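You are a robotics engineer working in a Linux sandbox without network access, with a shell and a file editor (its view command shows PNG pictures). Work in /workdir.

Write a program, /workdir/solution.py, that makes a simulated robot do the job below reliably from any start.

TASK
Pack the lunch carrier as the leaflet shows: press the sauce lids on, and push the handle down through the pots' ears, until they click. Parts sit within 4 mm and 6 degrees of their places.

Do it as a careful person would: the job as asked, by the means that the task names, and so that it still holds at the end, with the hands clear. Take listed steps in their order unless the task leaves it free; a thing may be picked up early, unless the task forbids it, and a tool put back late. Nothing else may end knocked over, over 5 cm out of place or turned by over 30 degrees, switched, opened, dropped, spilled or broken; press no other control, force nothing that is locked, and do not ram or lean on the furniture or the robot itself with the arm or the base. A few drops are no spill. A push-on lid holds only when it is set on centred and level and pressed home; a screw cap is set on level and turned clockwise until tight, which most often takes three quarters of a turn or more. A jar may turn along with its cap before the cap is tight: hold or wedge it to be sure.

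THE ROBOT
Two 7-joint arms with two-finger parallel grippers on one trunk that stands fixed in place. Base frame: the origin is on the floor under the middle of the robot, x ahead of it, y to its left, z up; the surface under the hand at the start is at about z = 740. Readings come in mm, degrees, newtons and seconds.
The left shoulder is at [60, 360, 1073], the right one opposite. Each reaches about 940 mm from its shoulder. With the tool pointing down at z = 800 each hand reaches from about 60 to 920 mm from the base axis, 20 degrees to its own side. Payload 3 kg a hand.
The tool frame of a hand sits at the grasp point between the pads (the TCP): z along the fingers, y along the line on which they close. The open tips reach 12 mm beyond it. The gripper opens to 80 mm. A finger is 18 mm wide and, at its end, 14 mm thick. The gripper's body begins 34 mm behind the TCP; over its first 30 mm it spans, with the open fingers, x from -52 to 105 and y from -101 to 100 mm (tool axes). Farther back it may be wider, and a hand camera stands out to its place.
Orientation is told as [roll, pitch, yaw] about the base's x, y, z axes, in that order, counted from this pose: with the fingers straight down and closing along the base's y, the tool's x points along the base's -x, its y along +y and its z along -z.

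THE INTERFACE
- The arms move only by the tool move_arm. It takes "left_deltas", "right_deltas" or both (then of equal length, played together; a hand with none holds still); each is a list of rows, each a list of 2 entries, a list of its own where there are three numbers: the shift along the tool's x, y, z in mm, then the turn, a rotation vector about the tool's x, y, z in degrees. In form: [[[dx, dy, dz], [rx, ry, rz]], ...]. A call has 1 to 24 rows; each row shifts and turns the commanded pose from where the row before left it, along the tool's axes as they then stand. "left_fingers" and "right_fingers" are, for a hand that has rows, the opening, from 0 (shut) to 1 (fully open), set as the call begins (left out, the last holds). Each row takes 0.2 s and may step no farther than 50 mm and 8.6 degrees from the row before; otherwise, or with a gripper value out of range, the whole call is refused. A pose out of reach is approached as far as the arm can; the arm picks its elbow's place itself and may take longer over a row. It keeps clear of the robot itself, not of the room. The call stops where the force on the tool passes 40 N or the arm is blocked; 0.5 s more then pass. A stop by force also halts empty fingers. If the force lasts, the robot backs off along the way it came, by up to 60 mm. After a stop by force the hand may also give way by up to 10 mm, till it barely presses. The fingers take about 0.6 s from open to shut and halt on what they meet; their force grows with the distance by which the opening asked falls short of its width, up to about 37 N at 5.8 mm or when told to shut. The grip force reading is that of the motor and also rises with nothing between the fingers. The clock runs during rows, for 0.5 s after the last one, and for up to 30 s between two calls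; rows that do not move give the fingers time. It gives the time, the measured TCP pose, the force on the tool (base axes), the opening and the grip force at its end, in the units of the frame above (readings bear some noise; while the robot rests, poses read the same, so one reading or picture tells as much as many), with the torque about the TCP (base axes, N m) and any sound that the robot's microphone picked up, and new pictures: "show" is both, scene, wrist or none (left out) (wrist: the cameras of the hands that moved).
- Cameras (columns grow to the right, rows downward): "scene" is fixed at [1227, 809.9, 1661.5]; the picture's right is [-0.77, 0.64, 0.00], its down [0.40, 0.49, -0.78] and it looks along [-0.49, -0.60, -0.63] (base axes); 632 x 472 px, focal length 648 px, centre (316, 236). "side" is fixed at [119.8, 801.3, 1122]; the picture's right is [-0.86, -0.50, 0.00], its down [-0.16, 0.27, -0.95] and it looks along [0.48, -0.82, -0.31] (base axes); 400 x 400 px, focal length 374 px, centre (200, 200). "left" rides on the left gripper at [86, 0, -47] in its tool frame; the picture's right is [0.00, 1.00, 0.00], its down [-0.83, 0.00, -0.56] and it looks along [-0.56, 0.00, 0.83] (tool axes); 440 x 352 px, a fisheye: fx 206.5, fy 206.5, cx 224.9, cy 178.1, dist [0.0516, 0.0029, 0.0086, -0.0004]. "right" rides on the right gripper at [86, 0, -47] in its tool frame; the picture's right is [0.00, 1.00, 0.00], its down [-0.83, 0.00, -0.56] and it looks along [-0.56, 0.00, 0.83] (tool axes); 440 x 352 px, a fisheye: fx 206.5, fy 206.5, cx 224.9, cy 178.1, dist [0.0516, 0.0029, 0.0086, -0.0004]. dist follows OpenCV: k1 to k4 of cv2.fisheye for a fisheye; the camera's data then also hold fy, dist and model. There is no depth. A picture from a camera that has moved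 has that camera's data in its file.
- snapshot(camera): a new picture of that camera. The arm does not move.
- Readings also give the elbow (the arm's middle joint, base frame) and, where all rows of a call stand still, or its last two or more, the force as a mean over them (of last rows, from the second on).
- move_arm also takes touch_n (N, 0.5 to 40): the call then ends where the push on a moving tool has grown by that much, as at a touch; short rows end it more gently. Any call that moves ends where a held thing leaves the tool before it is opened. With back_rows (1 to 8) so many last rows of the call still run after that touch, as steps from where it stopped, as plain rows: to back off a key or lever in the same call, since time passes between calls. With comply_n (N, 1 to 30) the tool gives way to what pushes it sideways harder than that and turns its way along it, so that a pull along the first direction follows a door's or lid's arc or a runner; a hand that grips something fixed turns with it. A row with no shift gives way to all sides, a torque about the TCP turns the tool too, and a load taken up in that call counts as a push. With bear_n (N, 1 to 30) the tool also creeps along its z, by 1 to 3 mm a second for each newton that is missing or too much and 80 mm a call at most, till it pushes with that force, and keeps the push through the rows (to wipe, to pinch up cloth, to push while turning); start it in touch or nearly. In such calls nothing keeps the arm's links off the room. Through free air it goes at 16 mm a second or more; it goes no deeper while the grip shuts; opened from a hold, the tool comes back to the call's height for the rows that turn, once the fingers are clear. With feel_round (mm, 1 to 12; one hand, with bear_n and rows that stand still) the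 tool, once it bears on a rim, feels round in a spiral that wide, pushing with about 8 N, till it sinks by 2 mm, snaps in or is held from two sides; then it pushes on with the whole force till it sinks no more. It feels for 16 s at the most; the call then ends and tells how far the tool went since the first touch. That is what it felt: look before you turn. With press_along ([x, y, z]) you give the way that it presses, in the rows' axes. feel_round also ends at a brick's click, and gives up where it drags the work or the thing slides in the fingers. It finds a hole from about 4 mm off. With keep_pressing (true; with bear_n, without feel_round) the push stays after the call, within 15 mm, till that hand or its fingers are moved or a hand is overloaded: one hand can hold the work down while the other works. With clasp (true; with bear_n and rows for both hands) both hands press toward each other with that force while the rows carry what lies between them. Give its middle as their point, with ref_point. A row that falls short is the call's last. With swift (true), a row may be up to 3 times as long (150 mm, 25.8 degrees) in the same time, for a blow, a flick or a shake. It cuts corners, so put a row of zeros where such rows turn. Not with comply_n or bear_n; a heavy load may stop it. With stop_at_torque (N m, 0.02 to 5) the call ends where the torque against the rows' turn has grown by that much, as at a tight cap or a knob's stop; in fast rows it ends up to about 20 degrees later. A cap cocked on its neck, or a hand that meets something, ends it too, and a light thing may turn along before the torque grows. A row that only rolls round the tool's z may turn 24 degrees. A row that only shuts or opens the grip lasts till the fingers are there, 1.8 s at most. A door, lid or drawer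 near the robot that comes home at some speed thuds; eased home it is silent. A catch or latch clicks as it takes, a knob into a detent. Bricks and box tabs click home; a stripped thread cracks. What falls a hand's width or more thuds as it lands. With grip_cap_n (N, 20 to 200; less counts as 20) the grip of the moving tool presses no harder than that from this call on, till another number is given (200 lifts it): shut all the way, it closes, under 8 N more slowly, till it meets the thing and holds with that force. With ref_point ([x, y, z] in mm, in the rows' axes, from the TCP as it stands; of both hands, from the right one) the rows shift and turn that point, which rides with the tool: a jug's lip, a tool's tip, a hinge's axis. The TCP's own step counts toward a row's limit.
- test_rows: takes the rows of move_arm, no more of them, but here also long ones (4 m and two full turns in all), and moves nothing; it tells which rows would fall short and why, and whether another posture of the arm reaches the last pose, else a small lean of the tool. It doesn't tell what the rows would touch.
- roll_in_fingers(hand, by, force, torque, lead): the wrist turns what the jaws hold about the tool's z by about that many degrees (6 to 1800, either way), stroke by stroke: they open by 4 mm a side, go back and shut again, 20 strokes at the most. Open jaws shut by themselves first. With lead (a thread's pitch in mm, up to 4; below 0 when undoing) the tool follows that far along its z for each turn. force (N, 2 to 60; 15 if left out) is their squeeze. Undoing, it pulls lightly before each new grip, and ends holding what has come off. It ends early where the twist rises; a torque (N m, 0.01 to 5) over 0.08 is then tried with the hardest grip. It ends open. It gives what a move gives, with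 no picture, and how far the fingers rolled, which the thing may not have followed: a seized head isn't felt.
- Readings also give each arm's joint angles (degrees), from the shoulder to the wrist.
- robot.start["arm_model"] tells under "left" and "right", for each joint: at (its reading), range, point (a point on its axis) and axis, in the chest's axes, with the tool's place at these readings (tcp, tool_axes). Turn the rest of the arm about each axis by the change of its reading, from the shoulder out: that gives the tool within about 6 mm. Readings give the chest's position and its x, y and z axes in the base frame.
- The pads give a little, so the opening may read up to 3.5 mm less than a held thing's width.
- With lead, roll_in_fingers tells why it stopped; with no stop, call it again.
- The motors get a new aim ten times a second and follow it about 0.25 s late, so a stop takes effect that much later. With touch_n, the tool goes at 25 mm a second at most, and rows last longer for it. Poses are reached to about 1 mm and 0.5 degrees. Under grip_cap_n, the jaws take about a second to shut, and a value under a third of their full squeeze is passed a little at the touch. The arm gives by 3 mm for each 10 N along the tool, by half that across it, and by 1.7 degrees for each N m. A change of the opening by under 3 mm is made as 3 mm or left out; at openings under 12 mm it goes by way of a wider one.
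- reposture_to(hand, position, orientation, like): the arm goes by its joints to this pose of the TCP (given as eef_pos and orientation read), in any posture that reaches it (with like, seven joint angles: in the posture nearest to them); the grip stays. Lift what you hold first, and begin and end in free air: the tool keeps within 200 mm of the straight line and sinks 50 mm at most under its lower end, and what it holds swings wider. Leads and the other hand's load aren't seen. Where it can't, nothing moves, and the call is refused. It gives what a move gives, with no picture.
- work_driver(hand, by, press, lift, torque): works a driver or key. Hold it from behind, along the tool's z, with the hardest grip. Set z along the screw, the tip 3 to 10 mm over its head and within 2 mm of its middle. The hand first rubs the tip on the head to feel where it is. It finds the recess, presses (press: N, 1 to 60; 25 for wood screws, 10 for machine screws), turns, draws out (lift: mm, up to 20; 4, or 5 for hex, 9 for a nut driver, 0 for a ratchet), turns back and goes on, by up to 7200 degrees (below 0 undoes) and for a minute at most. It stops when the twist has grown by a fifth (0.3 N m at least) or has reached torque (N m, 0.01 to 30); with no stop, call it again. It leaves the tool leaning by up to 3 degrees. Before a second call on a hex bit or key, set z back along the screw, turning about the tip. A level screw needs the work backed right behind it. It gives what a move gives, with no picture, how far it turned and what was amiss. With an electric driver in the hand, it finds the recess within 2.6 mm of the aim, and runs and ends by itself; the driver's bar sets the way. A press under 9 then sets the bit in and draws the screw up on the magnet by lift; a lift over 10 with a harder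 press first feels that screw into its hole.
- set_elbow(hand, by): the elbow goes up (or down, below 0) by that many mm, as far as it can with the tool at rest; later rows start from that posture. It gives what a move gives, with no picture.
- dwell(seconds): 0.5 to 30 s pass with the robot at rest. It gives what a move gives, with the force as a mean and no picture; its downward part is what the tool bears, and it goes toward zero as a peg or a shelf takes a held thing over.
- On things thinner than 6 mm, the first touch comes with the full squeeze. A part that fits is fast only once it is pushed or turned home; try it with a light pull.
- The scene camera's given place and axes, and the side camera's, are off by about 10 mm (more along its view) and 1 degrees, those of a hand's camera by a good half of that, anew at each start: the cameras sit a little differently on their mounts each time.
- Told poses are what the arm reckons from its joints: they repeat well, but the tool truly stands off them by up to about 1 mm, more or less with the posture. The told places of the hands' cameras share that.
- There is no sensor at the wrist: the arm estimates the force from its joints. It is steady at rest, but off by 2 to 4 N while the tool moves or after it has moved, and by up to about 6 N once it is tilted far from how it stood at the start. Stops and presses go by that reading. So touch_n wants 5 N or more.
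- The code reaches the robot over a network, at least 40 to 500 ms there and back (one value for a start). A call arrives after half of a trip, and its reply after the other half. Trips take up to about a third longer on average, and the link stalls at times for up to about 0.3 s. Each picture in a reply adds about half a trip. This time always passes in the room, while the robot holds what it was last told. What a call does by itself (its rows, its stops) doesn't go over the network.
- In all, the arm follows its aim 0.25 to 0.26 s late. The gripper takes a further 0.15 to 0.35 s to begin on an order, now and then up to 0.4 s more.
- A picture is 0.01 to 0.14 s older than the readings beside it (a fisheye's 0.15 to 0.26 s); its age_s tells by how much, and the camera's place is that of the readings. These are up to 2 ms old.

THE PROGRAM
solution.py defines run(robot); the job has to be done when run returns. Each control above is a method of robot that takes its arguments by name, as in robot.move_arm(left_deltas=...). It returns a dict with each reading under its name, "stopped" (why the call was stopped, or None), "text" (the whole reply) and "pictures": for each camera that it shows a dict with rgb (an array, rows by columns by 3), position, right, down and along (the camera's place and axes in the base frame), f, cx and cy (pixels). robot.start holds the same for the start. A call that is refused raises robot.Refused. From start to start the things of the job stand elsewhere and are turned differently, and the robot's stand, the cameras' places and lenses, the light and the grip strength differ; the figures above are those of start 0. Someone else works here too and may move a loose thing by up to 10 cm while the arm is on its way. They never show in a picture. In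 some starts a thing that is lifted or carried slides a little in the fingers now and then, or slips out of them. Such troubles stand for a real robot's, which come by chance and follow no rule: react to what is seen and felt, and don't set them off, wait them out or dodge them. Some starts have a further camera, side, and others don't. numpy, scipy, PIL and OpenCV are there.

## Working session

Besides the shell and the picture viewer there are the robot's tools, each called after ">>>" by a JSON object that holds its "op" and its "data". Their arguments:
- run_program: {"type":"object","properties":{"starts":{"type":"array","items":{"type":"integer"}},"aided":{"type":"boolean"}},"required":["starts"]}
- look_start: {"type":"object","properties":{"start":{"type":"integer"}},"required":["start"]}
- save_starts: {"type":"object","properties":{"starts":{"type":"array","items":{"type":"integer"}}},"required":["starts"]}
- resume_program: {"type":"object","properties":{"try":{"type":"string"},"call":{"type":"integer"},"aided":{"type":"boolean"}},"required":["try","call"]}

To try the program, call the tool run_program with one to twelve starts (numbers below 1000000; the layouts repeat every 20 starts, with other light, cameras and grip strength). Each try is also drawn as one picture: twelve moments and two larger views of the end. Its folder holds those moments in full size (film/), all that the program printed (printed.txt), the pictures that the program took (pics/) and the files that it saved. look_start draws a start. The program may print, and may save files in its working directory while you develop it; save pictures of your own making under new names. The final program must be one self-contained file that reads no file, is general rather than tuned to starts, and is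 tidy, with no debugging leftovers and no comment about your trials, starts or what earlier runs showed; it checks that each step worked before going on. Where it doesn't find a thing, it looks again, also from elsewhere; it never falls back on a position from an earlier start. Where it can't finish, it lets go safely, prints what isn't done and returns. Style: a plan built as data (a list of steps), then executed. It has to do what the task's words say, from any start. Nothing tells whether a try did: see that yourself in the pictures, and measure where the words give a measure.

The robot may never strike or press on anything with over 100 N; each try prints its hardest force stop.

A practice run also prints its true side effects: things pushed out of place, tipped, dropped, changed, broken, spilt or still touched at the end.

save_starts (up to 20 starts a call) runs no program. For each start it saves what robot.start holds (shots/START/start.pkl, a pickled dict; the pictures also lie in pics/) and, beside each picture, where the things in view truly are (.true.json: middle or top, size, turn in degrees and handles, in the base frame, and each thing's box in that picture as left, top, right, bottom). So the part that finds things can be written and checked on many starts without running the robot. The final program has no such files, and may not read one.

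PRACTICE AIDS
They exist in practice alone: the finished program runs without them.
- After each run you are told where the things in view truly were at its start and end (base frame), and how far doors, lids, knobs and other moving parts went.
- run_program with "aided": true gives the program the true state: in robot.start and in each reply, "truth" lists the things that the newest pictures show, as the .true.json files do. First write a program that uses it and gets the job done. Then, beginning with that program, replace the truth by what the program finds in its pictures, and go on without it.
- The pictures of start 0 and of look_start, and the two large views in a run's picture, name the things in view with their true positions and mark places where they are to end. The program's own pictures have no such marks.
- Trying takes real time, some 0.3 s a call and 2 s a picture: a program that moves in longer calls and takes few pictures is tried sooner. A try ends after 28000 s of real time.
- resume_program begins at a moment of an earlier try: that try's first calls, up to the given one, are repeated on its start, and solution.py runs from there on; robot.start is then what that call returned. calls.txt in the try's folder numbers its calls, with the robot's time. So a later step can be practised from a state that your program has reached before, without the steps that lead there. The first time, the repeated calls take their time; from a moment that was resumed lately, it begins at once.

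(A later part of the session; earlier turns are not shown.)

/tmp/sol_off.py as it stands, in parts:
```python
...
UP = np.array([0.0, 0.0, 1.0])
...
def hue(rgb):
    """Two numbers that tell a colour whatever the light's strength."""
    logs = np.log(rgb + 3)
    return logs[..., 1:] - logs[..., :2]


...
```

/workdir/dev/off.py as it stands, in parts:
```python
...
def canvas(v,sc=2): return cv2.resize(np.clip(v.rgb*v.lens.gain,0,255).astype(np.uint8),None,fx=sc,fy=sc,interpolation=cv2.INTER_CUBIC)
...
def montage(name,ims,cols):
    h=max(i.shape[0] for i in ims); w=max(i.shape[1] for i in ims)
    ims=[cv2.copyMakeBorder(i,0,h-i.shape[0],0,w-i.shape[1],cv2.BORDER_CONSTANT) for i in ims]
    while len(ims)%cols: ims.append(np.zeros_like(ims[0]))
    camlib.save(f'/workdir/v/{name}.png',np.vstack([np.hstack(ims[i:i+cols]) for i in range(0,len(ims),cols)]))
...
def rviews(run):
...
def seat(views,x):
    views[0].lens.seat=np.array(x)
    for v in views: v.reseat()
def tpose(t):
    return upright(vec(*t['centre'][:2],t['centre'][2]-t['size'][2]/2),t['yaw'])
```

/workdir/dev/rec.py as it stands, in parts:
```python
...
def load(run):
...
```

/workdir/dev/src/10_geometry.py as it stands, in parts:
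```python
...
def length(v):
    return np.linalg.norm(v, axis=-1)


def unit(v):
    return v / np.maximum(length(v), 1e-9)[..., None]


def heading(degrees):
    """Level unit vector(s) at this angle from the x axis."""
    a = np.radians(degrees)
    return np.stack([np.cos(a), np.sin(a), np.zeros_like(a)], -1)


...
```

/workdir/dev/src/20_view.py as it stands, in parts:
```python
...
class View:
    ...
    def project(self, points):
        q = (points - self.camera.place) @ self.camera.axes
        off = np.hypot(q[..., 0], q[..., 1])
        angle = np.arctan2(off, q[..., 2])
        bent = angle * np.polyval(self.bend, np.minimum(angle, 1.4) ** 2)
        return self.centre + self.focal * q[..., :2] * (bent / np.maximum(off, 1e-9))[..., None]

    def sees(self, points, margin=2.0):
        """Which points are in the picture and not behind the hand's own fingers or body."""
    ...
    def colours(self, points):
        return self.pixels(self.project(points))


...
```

```bash
cd /workdir/dev; cat src/20_view.py; cat src/00* 2>/dev/null; cat mk.sh devlog.py
```

```text
# ---------------------------------------------------------------- pictures

class Lens:
    """What is known of one hand's camera: its true seat and its colour balance."""

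    WOOD = vec(140, 104, 69)

    def __init__(self):
        self.seat = np.zeros(6)
        self.gain = np.ones(3, np.float32)

    def balance(self, views):
        rgb = np.concatenate([view.rgb[:240].reshape(-1, 3) for view in views]) + 1
        r, g, b = rgb.T
        wood = (g > 0.5 * r) & (g < 0.9 * r) & (b > 0.3 * g) & (b < 0.72 * g) & (r > 45)
        if wood.sum() > 2000:
            self.gain = (self.WOOD / np.median(rgb[wood], 0)).astype(np.float32)


class View:
    """One picture of a hand's fisheye camera, with the hand's pose at that moment."""

    def __init__(self, picture, hand_pose, gap, lens):
        self.hand_pose, self.gap, self.lens = hand_pose, gap, lens
        self.rgb = cv2.GaussianBlur(picture["rgb"].astype(np.float32), (0, 0), 0.7)
        u, _, vt = np.linalg.svd(np.stack([picture[key] for key in ("right", "down", "along")], 1))
        self.told = Pose(picture["position"], u @ vt)
        self.focal = vec(picture["f"], picture["fy"])
        self.centre = vec(picture["cx"], picture["cy"])
        self.bend = np.append(np.array(picture["dist"], float)[::-1], 1.0)
        self.reseat()

    def reseat(self):
        self.camera = self.told.nudged(self.lens.seat)

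    def in_hand(self):
        """The same picture, with places counted in the tool's frame."""
        view = copy.copy(self)
        view.camera, view.hand_pose = self.hand_pose.inverse @ self.camera, Pose()
        return view

    def project(self, points):
        q = (points - self.camera.place) @ self.camera.axes
        off = np.hypot(q[..., 0], q[..., 1])
        angle = np.arctan2(off, q[..., 2])
        bent = angle * np.polyval(self.bend, np.minimum(angle, 1.4) ** 2)
        return self.centre + self.focal * q[..., :2] * (bent / np.maximum(off, 1e-9))[..., None]

    def sees(self, points, margin=2.0):
        """Which points are in the picture and not behind the hand's own fingers or body."""
        uv = self.project(points)
        seen = (uv > 2).all(-1) & (uv < vec(*self.rgb.shape[1::-1]) - 3).all(-1)
        seen &= length(uv - self.centre) < 1.08 * self.focal[0]
        to_tool = self.hand_pose.inverse
        eye, q = to_tool @ self.camera.place, to_tool @ points
        for x in (21.0, 9.0, 0.0, -9.0):
            part = (eye[0] - x) / np.maximum(eye[0] - q[..., 0], 1e-6)
            y, z = (eye[k] + part * (q[..., k] - eye[k]) for k in (1, 2))
            out = np.abs(y) - self.gap / 2
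            finger = (z < 12 + margin) & (out > -margin) & (out < 18 - 0.35 * z + margin)
            seen &= ~((z < margin - 32 if x > 10 else finger) & (part < 1))
        return seen

    def pixels(self, uv):
        """White-balanced colours at these picture places."""
        flat = uv.reshape(-1, uv.shape[-2], 2).astype(np.float32)
        rgb = cv2.remap(self.rgb, flat, None, cv2.INTER_LINEAR, borderMode=cv2.BORDER_REPLICATE)
        return rgb.reshape(uv.shape[:-1] + (3,)) * self.lens.gain + 1.0

    def colours(self, points):
        return self.pixels(self.project(points))


def darkness(rgb):
    return -0.5 * np.log(rgb.mean(-1) + 10)


def hue(rgb):
    """Two numbers that tell a colour whatever the light's strength."""
    logs = np.log(rgb + 3)
    return logs[..., 1:] - logs[..., :2]


def like(colour):
    return lambda rgb: -length(hue(rgb) - colour)


def unlike(colour):
    return lambda rgb: length(hue(rgb) - colour)


# ---------------------------------------------------------------- outlines

class Sweep:
    """One side of the outline of a convex section drawn along a line or round an axis.

    `feature` maps colours to a value that falls on leaving the section; with None any
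    change of colour counts as its edge.
    """

    def __init__(self, corners, along, side, feature, radial=None):
        self.corners, self.along, self.side = corners, along, side
        self.feature, self.radial = feature, radial

    def silhouette(self, eye):
        """The outline's points as seen from `eye`, and the way out of the section at each."""
        points = self.corners.mean(1)
        for _ in range(2):
            out = unit(np.cross(points - eye, self.along))
            if self.radial is not None:
                out *= np.sign((out * self.radial).sum(-1))[:, None]
            out *= self.side
            farthest = np.einsum("nkc,nc->nk", self.corners, out).argmax(1)
            points = self.corners[np.arange(len(out)), farthest]
        return points, out


def ring(section, side, feature, count=60):
    """Outer (1) or inner (-1) outline of a section of (radius, height) corners."""
    radial, (radius, height) = heading(np.arange(count) * 360.0 / count), vec(*section).T
    corners = radial[:, None] * radius[:, None] + UP * height[:, None]
    return Sweep(corners, np.cross(UP, radial), side, feature, radial)


def oval(radius, height, wide, tall):
    return [(radius + wide * x, height + tall * z) for x, z, _ in heading(np.arange(0, 360, 7.5))]


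def bar(start, end, corners, feature, count=24):
    """Both long outlines of a straight bar whose section has these corners."""
    spine = np.linspace(start, end, count)
    along = np.tile(unit(spine[-1] - spine[0]), (count, 1))
    return [Sweep(spine[:, None] + vec(*corners), along, side, feature) for side in (1, -1)]


class Edges:
    """The edges that one view shows within `reach` pixels of a sweep's outline."""

    def __init__(self, view, sweep, pose, reach):
        self.view, self.sweep = view, sweep
        self.points, out = sweep.silhouette(pose.inverse @ view.camera.place)
        uv = view.project(pose @ self.points)
        along = unit(view.project(pose @ (self.points + 0.3 * sweep.along)) - uv)
        self.normal = along[:, ::-1] * vec(1, -1)
        self.normal *= np.sign(((view.project(pose @ (self.points + 0.3 * out)) - uv) * self.normal).sum(-1))[:, None]
        steps = np.arange(-reach - 3, reach + 3.1, 0.5)
        line = uv[:, None] + steps[:, None] * self.normal[:, None]
        rgb = sum(view.pixels(line + k * along[:, None]) for k in (-1, 0, 1)) / 3
        change, steps, rows = rgb[:, :-4] - rgb[:, 4:], steps[2:-2], np.arange(len(uv))
        if sweep.feature:
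            fall = sweep.feature(rgb[:, :-4]) - sweep.feature(rgb[:, 4:])
        else:
            fall = 0.5 * length(change) / (rgb[:, 2:-2].mean(-1) + 30)
        best = 4 + (fall * (1 - 0.5 * (steps / (reach + 1)) ** 2))[:, 4:-4].argmax(1)
        near = best[:, None] + np.arange(-4, 5)
        slope = np.einsum("nkc,nc->nk", change[rows[:, None], near], change[rows, best])
        weight = np.maximum(slope - 0.6 * slope.max(1, keepdims=True), 1e-9)
        self.found = uv + ((weight * steps[near]).sum(1) / weight.sum(1))[:, None] * self.normal
        self.visible = view.sees(pose @ self.points)
        self.good = self.visible & (fall[rows, best] > 0.05)

    def misfit(self, pose):
        """Pixels by which the outline, at this pose, lies outside the edges found."""
        return ((self.view.project(pose @ self.points) - self.found) * self.normal).sum(-1)[self.good]


def agreement(edges, poses):
    """The share of the visible outline that lies on an edge."""
    hits = sum((np.abs(e.misfit(pose)) < 1.5).sum() for e, pose in zip(edges, poses))
    return hits / max(sum(e.visible.sum() for e in edges), 20)


def fit(outline, guess, views, spread, reaches=(12, 7, 4, 2.5, 2)):
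    """Moves a pose till the outline lies on the pictures' edges; gives it and its agreement."""
    change = np.zeros(6)
    for reach in reaches:
        edges = [Edges(view, sweep, guess.nudged(change), reach) for view in views for sweep in outline]

        def misfits(x):
            pose = guess.nudged(x)
            return np.concatenate([e.misfit(pose) for e in edges])

        change = solve(misfits, change, vec(*spread), max(0.6, reach / 5))
    pose = guess.nudged(change)
    return pose, agreement(edges, [pose] * len(edges))
#!/bin/bash
# mk.sh [extra files]: build solution.py
cd /workdir/dev; cat src/*.py "$@" > /workdir/solution.py; python3 -m py_compile /workdir/solution.py


import pickle as _pk, time as _time
_LOG=open('log.txt','w')
def log(*a):
    np.set_printoptions(precision=1,suppress=True,linewidth=200)
    print(*a,file=_LOG,flush=True)
class _Rec:
    def __init__(s,robot):
        s.robot=robot; s.start=robot.start; s.Refused=robot.Refused; s.n=0; s.f=open('replies.pkl','wb'); s.dump('start',{},s.start)
    def dump(s,name,kw,r):
        q=dict(r)
        if q.get('pictures'): q['pictures']={c:{k:v for k,v in p.items() if k!='rgb'} for c,p in q['pictures'].items()}
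        _pk.dump((s.n,name,kw,q),s.f); s.f.flush()
    def __getattr__(s,name):
        def f(**o):
            s.n+=1
            try: r=getattr(s.robot,name)(**o)
            except s.Refused as e:
                log(f'   #{s.n} REFUSED',name,e); raise
            s.dump(name,o,r)
            extra=[l[:150] for l in r['text'].split('\n') if not l.startswith(('t:','chest','left_','right_')) and 'allow a turn' not in l]
            h='left' if 'left_deltas' in o or o.get('hand')=='left' else 'right'
            if h+'_eef_pos' in r and name!='snapshot':
                log(f"   #{s.n} {h[0]} t{r['t']:.0f} n{len(o.get(h+'_deltas',[]))}",'' if name=='move_arm' else name,{k.replace(h+'_',''):(round(v,2) if isinstance(v,float) else v) for k,v in o.items() if 'deltas' not in k} or '',r[h+'_eef_pos'],r[h+'_orientation'],'F',r[h+'_force'],'g',r[h+'_finger_gap'],r[h+'_grasp_force'],*(['J',np.round(r[h+'_joint angles']).astype(int)] if abs(r[h+'_orientation'][0])+abs(r[h+'_orientation'][1])>33 else []),*extra)
            else: log(f'   #{s.n}',name,*extra)
            return r
        return f
_run=run
def run(robot):
    t=_time.process_time()
    try: _run(_Rec(robot))
    finally: log('cpu',round(_time.process_time()-t,1))
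```

```bash
cd /workdir/dev; cat off.py rec.py m.py cal3.py camlib.py; cat old/40_hand_v1.py
```

```text
import glob, json, os, sys, pickle, numpy as np, cv2, time
import camlib, rec
src=''.join(open(f).read() for f in sorted(glob.glob('/workdir/dev/src/*.py')))
open('/tmp/sol_off.py','w').write(src)
exec(compile(src,'/tmp/sol_off.py','exec'),globals())
np.set_printoptions(precision=2,suppress=True,linewidth=200)
def canvas(v,sc=2): return cv2.resize(np.clip(v.rgb*v.lens.gain,0,255).astype(np.uint8),None,fx=sc,fy=sc,interpolation=cv2.INTER_CUBIC)
def dots(im,uv,col,sc=2,r=1):
    for p in np.asarray(uv).reshape(-1,2):
        if np.all(np.abs(p)<5000): cv2.circle(im,(int(round(((p[0]+.5)*sc-.5)*16)),int(round(((p[1]+.5)*sc-.5)*16))),int(r*16),col,-1,cv2.LINE_AA,4)
def montage(name,ims,cols):
    h=max(i.shape[0] for i in ims); w=max(i.shape[1] for i in ims)
    ims=[cv2.copyMakeBorder(i,0,h-i.shape[0],0,w-i.shape[1],cv2.BORDER_CONSTANT) for i in ims]
    while len(ims)%cols: ims.append(np.zeros_like(ims[0]))
    camlib.save(f'/workdir/v/{name}.png',np.vstack([np.hstack(ims[i:i+cols]) for i in range(0,len(ims),cols)]))
def plane(v,o,ex,ey,w,h,res,grid=10):
    gx,gy=np.meshgrid(np.arange(-w/2,w/2,res),np.arange(-h/2,h/2,res))
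    im=np.clip(v.colours(np.asarray(o,float)+gx[...,None]*np.asarray(ex)+gy[...,None]*np.asarray(ey)),0,255).astype(np.uint8).copy()
    if grid:
        for g in np.arange(-(w//2//grid)*grid,w/2+1,grid):
            for k in np.arange(-(h//2//grid)*grid,h/2+1,grid):
                cv2.circle(im,(int(round((g+w/2)/res)),int(round((k+h/2)/res))),2 if (g==0 or k==0) else 1,(0,255,255),-1)
    return im
def top(v,o,w,h,res,grid=10): return plane(v,o,[0,1,0],[1,0,0],w,h,res,grid)
def overlay(v,outline,pose,sc=2,crop=None,text=None,im=None):
    im=canvas(v,sc) if im is None else im; P=[]
    for s in outline:
        e=Edges(v,s,pose,2); uv=v.project(pose@e.points); P.append(uv)
        dots(im,uv[e.good],(0,255,0),sc,1); dots(im,uv[e.visible&~e.good],(255,0,255),sc,1)
    if crop:
        c=(np.concatenate(P).mean(0)*sc).astype(int); im=cv2.getRectSubPix(im,(crop,crop),(float(c[0]),float(c[1])))
    if text: cv2.putText(im,text,(3,14),0,.45,(255,255,0),1)
    return im
def rviews(run):
    R=rec.load(run); out={}
    for h in ('right','left'):
        L=Lens(); out[h]=[]
        for n,name,kw,r in R:
            if 'rgb' in (r.get('pictures') or {}).get(h,{}):
                ro,pi,ya=r[h+'_orientation']
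                v=View(r['pictures'][h],Pose(r[h+'_eef_pos'],attitude(ya,pi,ro)),r[h+'_finger_gap'],L); v.tag=r['tag'] or 'start'; v.n=n; v.truth=r.get('truth'); v.hand=h; out[h].append(v)
        if out[h]: L.balance(out[h][1:4] or out[h])
    return R[0][3].get('truth'),out
def seat(views,x):
    views[0].lens.seat=np.array(x)
    for v in views: v.reseat()
def tpose(t):
    return upright(vec(*t['centre'][:2],t['centre'][2]-t['size'][2]/2),t['yaw'])
import glob, pickle, re, cv2, numpy as np
def load(run):
    run=glob.glob(f'/workdir/runs/*{run}')[-1] if not run.startswith('/') else run
    out=[]; f=open(run+'/replies.pkl','rb')
    while True:
        try: out.append(pickle.load(f))
        except EOFError: break
    files={c:sorted(glob.glob(f'{run}/pics/*_{c}.png'),key=lambda p:int(p.split('/')[-1].split('_')[0])) for c in ('left','right','scene','side')}
    tags={}; tag=None
    for l in open(run+'/log.txt'):
        if l.startswith('TAG'): tag=l[4:].strip()
        m=re.match(r'\s+#(\d+)',l)
        if m: tags[int(m.group(1))]=tag
    for n,name,kw,r in out:
        r['tag']=tags.get(n); r['n']=n
        for c,p in (r.get('pictures') or {}).items():
            if files[c] and not (n==0 and not files[c][0].split('/')[-1].startswith('000')):
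                p['file']=files[c].pop(0); p['rgb']=cv2.imread(p['file'])[:,:,::-1].copy()
    return out
# m.py run cols scale [n...| tagword]
from off import *
T,V=rviews(sys.argv[1]); A=sorted([v for h in V for v in V[h] if v.n],key=lambda v:v.n); sel=sys.argv[4:]
def ok(v):
    for s in sel:
        if s.isdigit() and v.n==int(s): return True
        if '-' in s and s.replace('-','').isdigit():
            a,b=map(int,s.split('-'))
            if a<=v.n<=b: return True
        if not s[0].isdigit() and s in v.tag: return True
    return not sel
ims=[]
for v in filter(ok,A):
    im=canvas(v,float(sys.argv[3])); cv2.putText(im,f'{v.n}{v.hand[0]} {v.tag[:22]}',(3,16),0,.55,(255,255,0),2); ims.append(im)
montage('a',ims,int(sys.argv[2]))
from off import *
def rim(p): return [ring(oval(p[0],p[1],p[2],p[3]),s,darkness) for s in (1,-1)]
def cal(V,pots,P0,free):
    x=np.zeros(6+6+4); sp=np.r_[[10]*3,[1]*3,[20]*6,free]
    P=lambda x:[p.shifted(vec(*x[6+2*j:8+2*j],0)) for j,p in enumerate(pots)]
    for reach in (16,10,6,4,3,2,2):
        seat(V,x[:6]); O=rim(P0+x[12:])
        E=[(j,k,Edges(v,O[k],P(x)[j],reach)) for v in V for j in range(3) for k in range(2)]
        def mis(x):
            seat(V,x[:6]); ps=P(x); O=rim(P0+x[12:])
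            out=[]
            for j,k,e in E:
                if any(free): e.points=O[k].silhouette(ps[j].inverse@e.view.camera.place)[0]
                out.append(e.misfit(ps[j]))
            return np.concatenate(out)
        x=solve(mis,x,sp*(1 if reach<5 else np.r_[np.ones(12),np.zeros(4)]),max(.5,reach/5))
    r=mis(x)
    return x,np.median(abs(r)),[agreement([e for j,k,e in E if k==q],[P(x)[j] for j,k,e in E if k==q]) for q in (0,1)]
if __name__=='__main__':
  S={}
  for s in (21,22,28,33,35,37):
    T,VV=rviews(f'006_start{s}'); pots=[tpose(t) for t in T if t['name'].endswith('pot')]
    for h in VV:
        V=[v for v in VV[h] if v.tag.startswith(('cal','survey'))]
        t=time.time(); x,m,a=cal(V,pots,vec(64.5,48,1.7,2),[2,3,1,1]); S[s,h]=x[:6]
        print(s,h,x[:6],'pots',x[6:12],vec(64.5,48,1.7,2)+x[12:],round(m,2),np.round(a,2),round(time.time()-t))
  pickle.dump(S,open('seats.pkl','wb'))
import json, pickle, glob, numpy as np, cv2
def load_pic(path):
    d=json.load(open(path.replace('.png','.json')))
    d={k:(np.array(v,float) if isinstance(v,list) else v) for k,v in d.items()}
    d['rgb']=cv2.imread(path)[:,:,::-1].copy()
    return d
def axes(c):
    M=np.stack([c['right'],c['down'],c['along']],1)
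    u,_,vt=np.linalg.svd(M); return u@vt
def project(c,P):
    P=np.asarray(P,float); q=(P-c['position'])@axes(c)
    if c.get('model')=='fisheye':
        r=np.hypot(q[...,0],q[...,1]); th=np.arctan2(r,q[...,2]); k=c['dist']; t2=th*th
        d=th*(1+t2*(k[0]+t2*(k[1]+t2*(k[2]+t2*k[3]))))/np.maximum(r,1e-9)
        return np.stack([c['cx']+c['f']*q[...,0]*d, c['cy']+c['fy']*q[...,1]*d],-1)
    return np.stack([c['cx']+c['f']*q[...,0]/q[...,2], c['cy']+c['f']*q[...,1]/q[...,2]],-1)
def rays(c,uv):
    uv=np.asarray(uv,float); x=(uv[...,0]-c['cx'])/c['f']; y=(uv[...,1]-c['cy'])/c.get('fy',c['f'])
    if c.get('model')=='fisheye':
        d=np.hypot(x,y); th=d.copy(); k=c['dist']
        for _ in range(12):
            t2=th*th; th=d/(1+t2*(k[0]+t2*(k[1]+t2*(k[2]+t2*k[3]))))
        s=np.sin(th)/np.maximum(d,1e-9); q=np.stack([x*s,y*s,np.cos(th)],-1)
    else:
        q=np.stack([x,y,np.ones_like(x)],-1); q/=np.linalg.norm(q,axis=-1,keepdims=True)
    return q@axes(c).T
def on_plane(c,uv,z):
    r=rays(c,uv); return c['position']+r*((z-c['position'][2])/r[...,2])[...,None]
def tri(obs):
    A=np.zeros((3,3)); b=np.zeros(3)
    for c,uv in obs:
        r=rays(c,np.array(uv,float)); M=np.eye(3)-np.outer(r,r); A+=M; b+=M@c['position']
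    return np.linalg.solve(A,b)
def plane_view(c,o,ex,ey,w,h,res):
    gx,gy=np.meshgrid(np.arange(0,w,res),np.arange(0,h,res))
    uv=project(c,np.asarray(o)+gx[...,None]*np.asarray(ex)+gy[...,None]*np.asarray(ey)).astype(np.float32)
    return cv2.remap(c['rgb'],uv[...,0],uv[...,1],cv2.INTER_CUBIC)
def save(name,rgb): cv2.imwrite(name,np.ascontiguousarray(rgb[:,:,::-1]))
def truth(s):
    th={}
    for f in glob.glob(f'/workdir/shots/{s}/pics/*.true.json'):
        for t in json.load(open(f))['things']: th[(t['name'],tuple(t['centre']))]=t
    return [th[k] for k in sorted(th)]
def start(s): return pickle.load(open(f'/workdir/shots/{s}/start.pkl','rb'))
def top_view(c,cx,cy,z,w,h,res,grid=10):
    # picture right = +y, picture down = +x
    im=plane_view(c,[cx-h/2,cy-w/2,z],[0,1,0],[1,0,0],w,h,res).copy()
    if grid:
        for g in np.arange(-(w//2//grid)*grid,w/2+1,grid):
            for k in np.arange(-(h//2//grid)*grid,h/2+1,grid):
                cv2.circle(im,(int(round((g+w/2)/res)),int(round((k+h/2)/res))),2 if (g==0 or k==0) else 1,(0,255,255),-1)
    return im


# ---------------------------------------------------------------- arms

STILL_ROW = [[0.0, 0.0, 0.0], [0.0, 0.0, 0.0]]


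class Hand:
    """One arm with its gripper and camera, moved by absolute poses."""

    def __init__(self, robot, name, shared):
        self.robot, self.name, self.shared = robot, name, shared
        self.side = 1 if name == "left" else -1
        self.shoulder = vec(60, 360 * self.side, 1073)
        self.lens = Lens()
        self.aim, self.aim_tool = self.tcp, self.tool

    def reading(self, key):
        return self.shared["reply"][f"{self.name}_{key}"]

    @property
    def tcp(self):
        return vec(*self.reading("eef_pos"))

    @property
    def tool(self):
        roll, pitch, yaw = self.reading("orientation")
        return attitude(yaw, pitch, roll)

    @property
    def gap(self):
        return float(self.reading("finger_gap"))

    @property
    def force(self):
        return vec(*self.reading("force"))

    def stretch(self, tcp, tool):
        """Distance from the shoulder to the wrist that this pose asks for."""
        flange = tcp - 207 * tool[:, 2] - self.shoulder
        outward = unit(flange - (flange @ tool[:, 2]) * tool[:, 2])
        return float(np.linalg.norm(flange - 88 * outward))

    def lean_and_yaw(self, tcp, tool):
        """The tool's lean from straight down, and its yaw within the last joint's travel."""
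        lean = swing(-UP, tool[:, 2])
        middle = bearing(tcp - self.shoulder) - 45 * self.side
        return turn_of(lean), middle + wrap(bearing(-(lean.T @ tool)[:, 0]) - middle)

    def twist(self, tcp, tool):
        """How far the last joint stands from the middle of its travel."""
        middle = bearing(tcp - self.shoulder) - 45 * self.side
        return abs(self.lean_and_yaw(tcp, tool)[1] - middle)

    def reaches(self, tcp, tool, stretch=700):
        return 300 < self.stretch(tcp, tool) < stretch and self.twist(tcp, tool) < 152

    def call(self, rows, **options):
        reply = self.robot.move_arm(**{f"{self.name}_deltas": rows}, **options)
        self.shared["reply"] = reply
        self.shared["heard"] += reply["text"].lower().count("click")
        return reply

    def rows_to(self, tcp, tool, step):
        """Rows from the present aim to a pose, easing in and out; the aim moves there."""
        lean0, yaw0 = self.lean_and_yaw(self.aim, self.aim_tool)
        lean1, yaw1 = self.lean_and_yaw(tcp, tool)
        spin = np.linalg.norm(lean1 - lean0) + abs(yaw1 - yaw0)
        count = max(1, int(np.ceil(max(np.linalg.norm(tcp - self.aim) / step, spin / min(8.2, step / 2)))))
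        shares = np.array([0.3, 0.7] + [1.0] * (count - 1) + [0.7, 0.3]) if count > 2 else np.ones(count)
        rows, start = [], self.aim
        for s in np.cumsum(shares) / shares.sum():
            place = start + s * (tcp - start)
            axes = turn(lean0 + s * (lean1 - lean0)) @ attitude(yaw0 + s * (yaw1 - yaw0))
            rows.append([((place - self.aim) @ self.aim_tool).tolist(), turn_of(self.aim_tool.T @ axes).tolist()])
            self.aim, self.aim_tool = place, axes
        return rows

    def move(self, *path, tool=None, step=40.0, gap=None, rest=0, show=False, **options):
        """Goes through the places of `path`, turning to `tool` on the first leg.

        Returns why the move was stopped, or None.
        """
        rows = []
        for place in path:
            rows += self.rows_to(vec(*place), self.aim_tool if tool is None else tool, step)
        rows += [STILL_ROW] * (2 if show else rest)
        if gap is not None:
            options[f"{self.name}_fingers"] = float(np.clip(gap / 80.0, 0, 1))
        while rows:
            batch, rows = rows[:24], rows[24:]
            reply = self.call(batch, **options, **({"show": "wrist"} if show and not rows else {}))
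            if reply["stopped"]:
                break
        if reply["stopped"] or "bear_n" in options or np.linalg.norm(self.aim - self.tcp) > 8:
            self.aim, self.aim_tool = self.tcp, self.tool
        return reply["stopped"]

    def settle(self, tcp, within=0.6):
        """Takes out the small error that friction leaves after a move through free air."""
        for _ in range(3):
            error = tcp - self.tcp
            if np.linalg.norm(error) < within:
                break
            self.move(self.aim + 0.8 * error, rest=1)

    def fingers(self, gap, **options):
        self.move(gap=gap, rest=5, **options)

    def view(self):
        """The picture that came with the last move, or else a new one."""
        if self.name not in (self.shared["reply"].get("pictures") or {}):
            self.move(show=True)
        return View(self.shared["reply"]["pictures"][self.name], self.tcp, self.tool, self.gap, self.lens)
```

```bash
cd /workdir/dev; python3 m.py 006_start22 3 1.3 survey; cat exp2.py | head -40; python3 - <<'E'
import rec
R=rec.load('006_start22')
for t in R[0][3]['truth']: print({k:v for k,v in t.items() if k in('name','centre','size','yaw','tilt')})
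print(R[0][3]['truth'][0].keys())
E
```

```text
EYE=vec(86,0,-47); GAZE=unit(vec(-0.56,0,0.83))
def run(robot):
    sh={'reply':robot.start,'heard':0}
    R,L=Hand(robot,'right',sh),Hand(robot,'left',sh)
    T=robot.start['truth']
    pots=[vec(*t['centre']) for t in T if t['name'].endswith('pot')]
    C=np.mean(pots,0); C[2]=796
    park=lambda h:h.move((480,520*h.side,1040),tool=attitude(0))
    for h,ys in ((R,(-140,-360,-580)),(L,(-20,180,380))):
        for y in ys:
            log('TAG survey'); h.move((620,y,1010),tool=attitude(0,15),show=True)
    rng=np.random.default_rng(int(C[1]*C[1]))
    for h in (L,R):
        if h is L: park(R)
        s=h.side
        for yaw,pitch,roll,d in ((60*s,0,0,250),(0,25,0,230),(0,0,-25*s,250),(0,-15,0,270),(-70*s,0,0,250),(-140*s,0,0,250)):
            Q=attitude(yaw,pitch,roll); p=C-d*(Q@GAZE)-Q@EYE
            log('TAG cal',h.stretch(p,Q),h.twist(p,Q)); h.move(p,tool=Q,show=True)
        for t in sorted(T,key=lambda t:t['centre'][1]*-s):
            c=vec(*t['centre'])
            if (h is R)!=('potato' in t['name'] or 'corn' in t['name'] or 'blue' in t['name']): continue
            yaw=rng.uniform(-40,40) if c[0]>700 else rng.uniform(-70,70)
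            Q=attitude(yaw,-8 if c[0]>750 else 0)
            if not h.reaches(c,Q,712): continue
            h.move((*h.aim[:2],max(h.aim[2],910)),gap=62)
            log('TAG A',t['name'],c); h.move((*c[:2],910),tool=Q,show=True)
            if t['name'].endswith('pot'): continue
            low=c[2]+(45 if c[0]<745 and min(flat_distance(c,p) for p in pots)>105 else 62)
            log('TAG B',t['name'],c); h.move((*c[:2],low),show=True,touch_n=None) if False else h.move((*c[:2],low),show=True)
        h.move((*h.aim[:2],930))
        if h is L: park(h)
    y0=[p for p,t in zip(pots,[t for t in T if t['name'].endswith('pot')]) if 'yellow' in t['name']][0][1]-175
    for p,yaw in (((620,y0-340,930),0),((660,y0-266,830),0)):
        log('TAG handle'); R.move((*R.aim[:2],930)); R.move((*p[:2],930),p,tool=attitude(yaw),show=True)
    R.move((*R.aim[:2],950))
{'name': 'blue carrier pot', 'centre': [678.0, -46.0, 773.0], 'size': [158.0, 132.0, 50.0], 'yaw': 178.0, 'tilt': 0}
{'name': 'yellow carrier pot', 'centre': [682.0, 124.0, 773.0], 'size': [158.0, 132.0, 50.0], 'yaw': -90.0, 'tilt': 0}
{'name': 'green carrier pot', 'centre': [521.0, 124.0, 773.0], 'size': [158.0, 132.0, 50.0], 'yaw': -90.0, 'tilt': 0}
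{'name': 'red carrier lid', 'centre': [752.0, 321.0, 763.0], 'size': [132.0, 132.0, 31.0], 'yaw': 107.0, 'tilt': 0}
{'name': 'boiled potato', 'centre': [536.0, -274.0, 764.0], 'size': [38.0, 39.0, 33.0], 'yaw': 166.0, 'tilt': 0}
{'name': 'corn cob slice', 'centre': [647.0, -204.0, 761.0], 'size': [38.0, 38.0, 26.0], 'yaw': 160.0, 'tilt': 0}
{'name': 'boiled potato', 'centre': [717.0, -244.0, 764.0], 'size': [38.0, 39.0, 33.0], 'yaw': -40.0, 'tilt': 0}
{'name': 'corn cob slice', 'centre': [633.0, -279.0, 761.0], 'size': [38.0, 38.0, 26.0], 'yaw': 178.0, 'tilt': 0}
{'name': 'boiled potato', 'centre': [528.0, -55.0, 764.0], 'size': [38.0, 39.0, 33.0], 'yaw': -2.0, 'tilt': 0}
{'name': 'corn cob slice', 'centre': [481.0, -219.0, 761.0], 'size': [38.0, 38.0, 26.0], 'yaw': 91.0, 'tilt': 0}
{'name': 'boiled potato', 'centre': [818.0, -301.0, 756.0], 'size': [38.0, 39.0, 33.0], 'yaw': -87.0, 'tilt': 0}
{'name': 'corn cob slice', 'centre': [763.0, -373.0, 759.0], 'size': [38.0, 38.0, 26.0], 'yaw': 21.0, 'tilt': 29}
{'name': 'chilli sauce cup', 'centre': [560.0, 334.0, 762.0], 'size': [46.0, 46.0, 28.0], 'yaw': -90.0, 'tilt': 0}
{'name': 'chilli sauce cup', 'centre': [549.0, 268.0, 762.0], 'size': [46.0, 46.0, 28.0], 'yaw': 86.0, 'tilt': 0}
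{'name': 'sauce cup lid', 'centre': [456.0, 371.0, 751.0], 'size': [51.0, 51.0, 9.0], 'yaw': 2.0, 'tilt': 14}
{'name': 'sauce cup lid', 'centre': [464.0, 243.0, 752.0], 'size': [51.0, 51.0, 9.0], 'yaw': -178.0, 'tilt': 0}
dict_keys(['name', 'centre', 'size', 'yaw', 'tilt', 'foot_top_z'])
```

View /workdir/v/a.png

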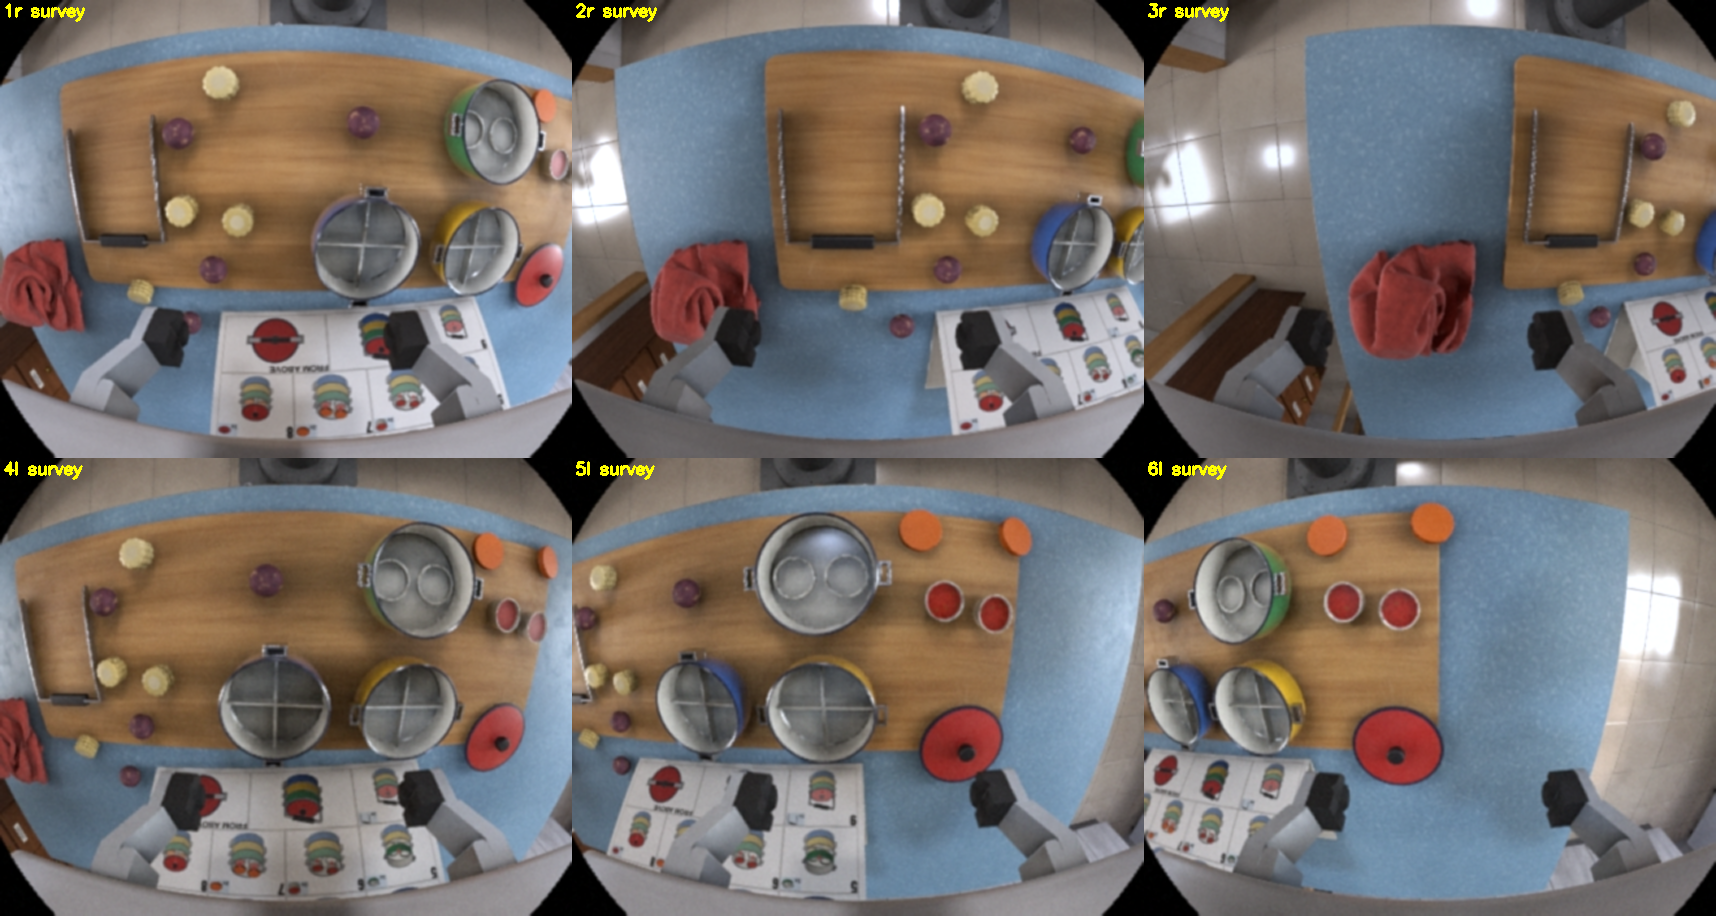

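View /workdir/start0/pics/000_scene.png

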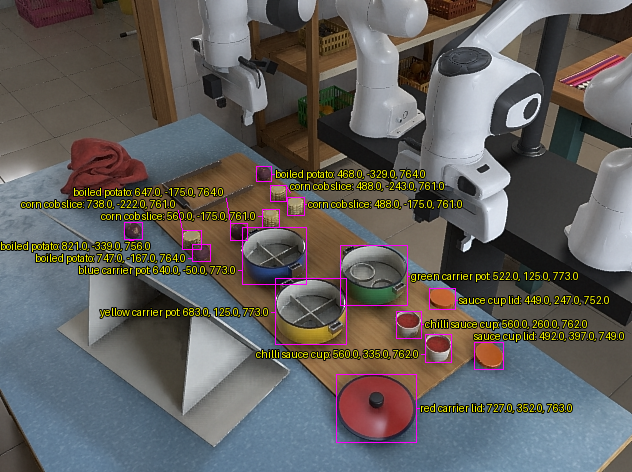

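```bash
cd /workdir/dev; cat > col2.py <<'E'
from off import *
S=pickle.load(open('seats.pkl','rb'))
import collections
C=collections.defaultdict(list)
for s in (21,22,28,33,35,37):
    T,VV=rviews(f'006_start{s}')
    for h in VV:
        V=[v for v in VV[h] if v.tag.startswith(('cal','survey'))]; seat(VV[h],S[s,h])
        def samp(name,P,need=lambda v,P:np.ones(len(P),bool)):
            c=np.concatenate([v.colours(P)[v.sees(P)&need(v,P)&(length(P-v.camera.place)<420)] for v in V])
            if len(c)>10: C[name].append(np.r_[np.median(hue(c),0),np.median(c.mean(1)),1.48*np.median(abs(hue(c)-np.median(hue(c),0)),0)])
        for t in T:
            p=tpose(t); r=heading(np.arange(0,360,20.))
            if t['tilt']: continue
            n=t['name']
            if 'potato' in n: samp(n,p@(r*9+UP*17))
            if 'corn' in n: samp(n,p@(r*9+UP*26)); samp(n+' edge',p@(r*16+UP*25))
            if 'chilli' in n: samp(n,p@(r*9+UP*25)); samp('cup wall',p@(r*21+UP*14),lambda v,P:(unit(v.camera.place-P)*r).sum(1)>.5)
            if 'cup lid' in n: samp(n,p@(r*15+UP*9))
            if 'red' in n: samp(n,p@(r*45+UP*12))
            if n.endswith('pot'):
                samp(n,p@(r*65+UP*20),lambda v,P:(unit(v.camera.place-P)*r).sum(1)>.4); samp('inside',p@(r*40+UP*48))
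            if 'yellow' in n:
                y0=p.place[1]-175; g=np.stack(np.meshgrid(np.linspace(0,1,8),np.linspace(0,1,8)),-1).reshape(-1,2)
                box=lambda x0,x1,y0,y1,z:np.c_[x0+g[:,0]*(x1-x0),y0+g[:,1]*(y1-y0),np.full(64,z)]
                samp('wood',box(460,740,y0-420,y0+400,748)); samp('table',box(460,700,y0+450,y0+520,740));samp('table',box(460,650,y0-520,y0-450,740))
                samp('paper',box(900,930,y0-80,y0+80,800)); samp('cloth',box(780,820,y0-580,y0-540,770)); samp('grip',box(681,685,y0-365,y0-312,760))
for n in sorted(C):
    a=np.array(C[n]); print(f'{n:22}',len(a),np.median(a,0),'sd',a.std(0)[:3])
E
python3 col2.py
```

```text
blue carrier pot       12 [ -0.01  -0.   109.5    0.04   0.05] sd [ 0.02  0.01 23.54]
boiled potato          36 [-0.42  0.16 71.53  0.04  0.04] sd [0.02 0.02 7.87]
chilli sauce cup       18 [-1.   -0.14 84.19  0.13  0.1 ] sd [ 0.21  0.06 23.44]
cloth                  4 [-0.85 -0.06 73.74  0.03  0.03] sd [0.02 0.03 7.87]
corn cob slice         38 [ -0.1   -0.26 168.97   0.01   0.03] sd [ 0.01  0.03 14.11]
corn cob slice edge    38 [ -0.12  -0.31 159.78   0.02   0.04] sd [ 0.01  0.03 16.12]
cup wall               17 [ -0.19  -0.14 119.74   0.05   0.09] sd [ 0.29  0.04 24.31]
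green carrier pot      12 [ -0.04  -0.05 100.29   0.05   0.09] sd [ 0.03  0.03 13.9 ]
grip                   6 [-0.05  0.   34.46  0.02  0.03] sd [0.04 0.04 3.4 ]
inside                 36 [ -0.01  -0.02 104.58   0.02   0.03] sd [ 0.01  0.02 12.37]
paper                  7 [ -0.     0.04 161.51   0.01   0.01] sd [ 0.01  0.02 22.25]
red carrier lid        9 [-1.07 -0.04 90.93  0.07  0.03] sd [ 0.04  0.03 11.58]
sauce cup lid          11 [ -0.62  -0.48 134.75   0.06   0.15] sd [ 0.04  0.11 21.41]
table                  12 [  0.19   0.15 132.88   0.01   0.01] sd [ 0.02  0.02 18.73]
wood                   12 [ -0.27  -0.35 102.35   0.07   0.15] sd [0.01 0.02 5.09]
yellow carrier pot     12 [ -0.07  -0.07 108.2    0.13   0.13] sd [ 0.04  0.04 10.1 ]
```

```bash
cd /workdir/dev; sed -i 's/p=tpose(t); r=/p=Pose(tpose(t).place); r=/' col2.py; python3 col2.py | grep -E "pot|wall"; python3 m.py 006_start22 6 0.75 "B " ; python3 - <<'E'
from off import *
T,VV=rviews('006_start22'); S=pickle.load(open('seats.pkl','rb'))
ims=[]
for h in VV:
    seat(VV[h],S[22,h])
    for v in VV[h]:
        if v.tag.startswith('B '):
            c=np.array([float(x) for x in v.tag.split('[')[1].strip(' ]').split()]); uv=v.project(c)
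            im=canvas(v,1); ims.append(cv2.resize(cv2.getRectSubPix(im,(110,110),(float(uv[0]),float(uv[1]))),None,fx=3,fy=3,interpolation=cv2.INTER_CUBIC))
montage('a',ims,5)
E
```

```text
blue carrier pot       11 [ 0.04  0.33 66.32  0.14  0.13] sd [0.07 0.09 8.91]
boiled potato          36 [-0.42  0.16 71.6   0.04  0.04] sd [0.02 0.02 8.  ]
cup wall               17 [-0.17 -0.22 83.96  0.03  0.05] sd [ 0.04  0.08 24.55]
yellow carrier pot     12 [-0.3  -1.17 65.07  0.03  0.2 ] sd [ 0.01  0.09 10.73]
```

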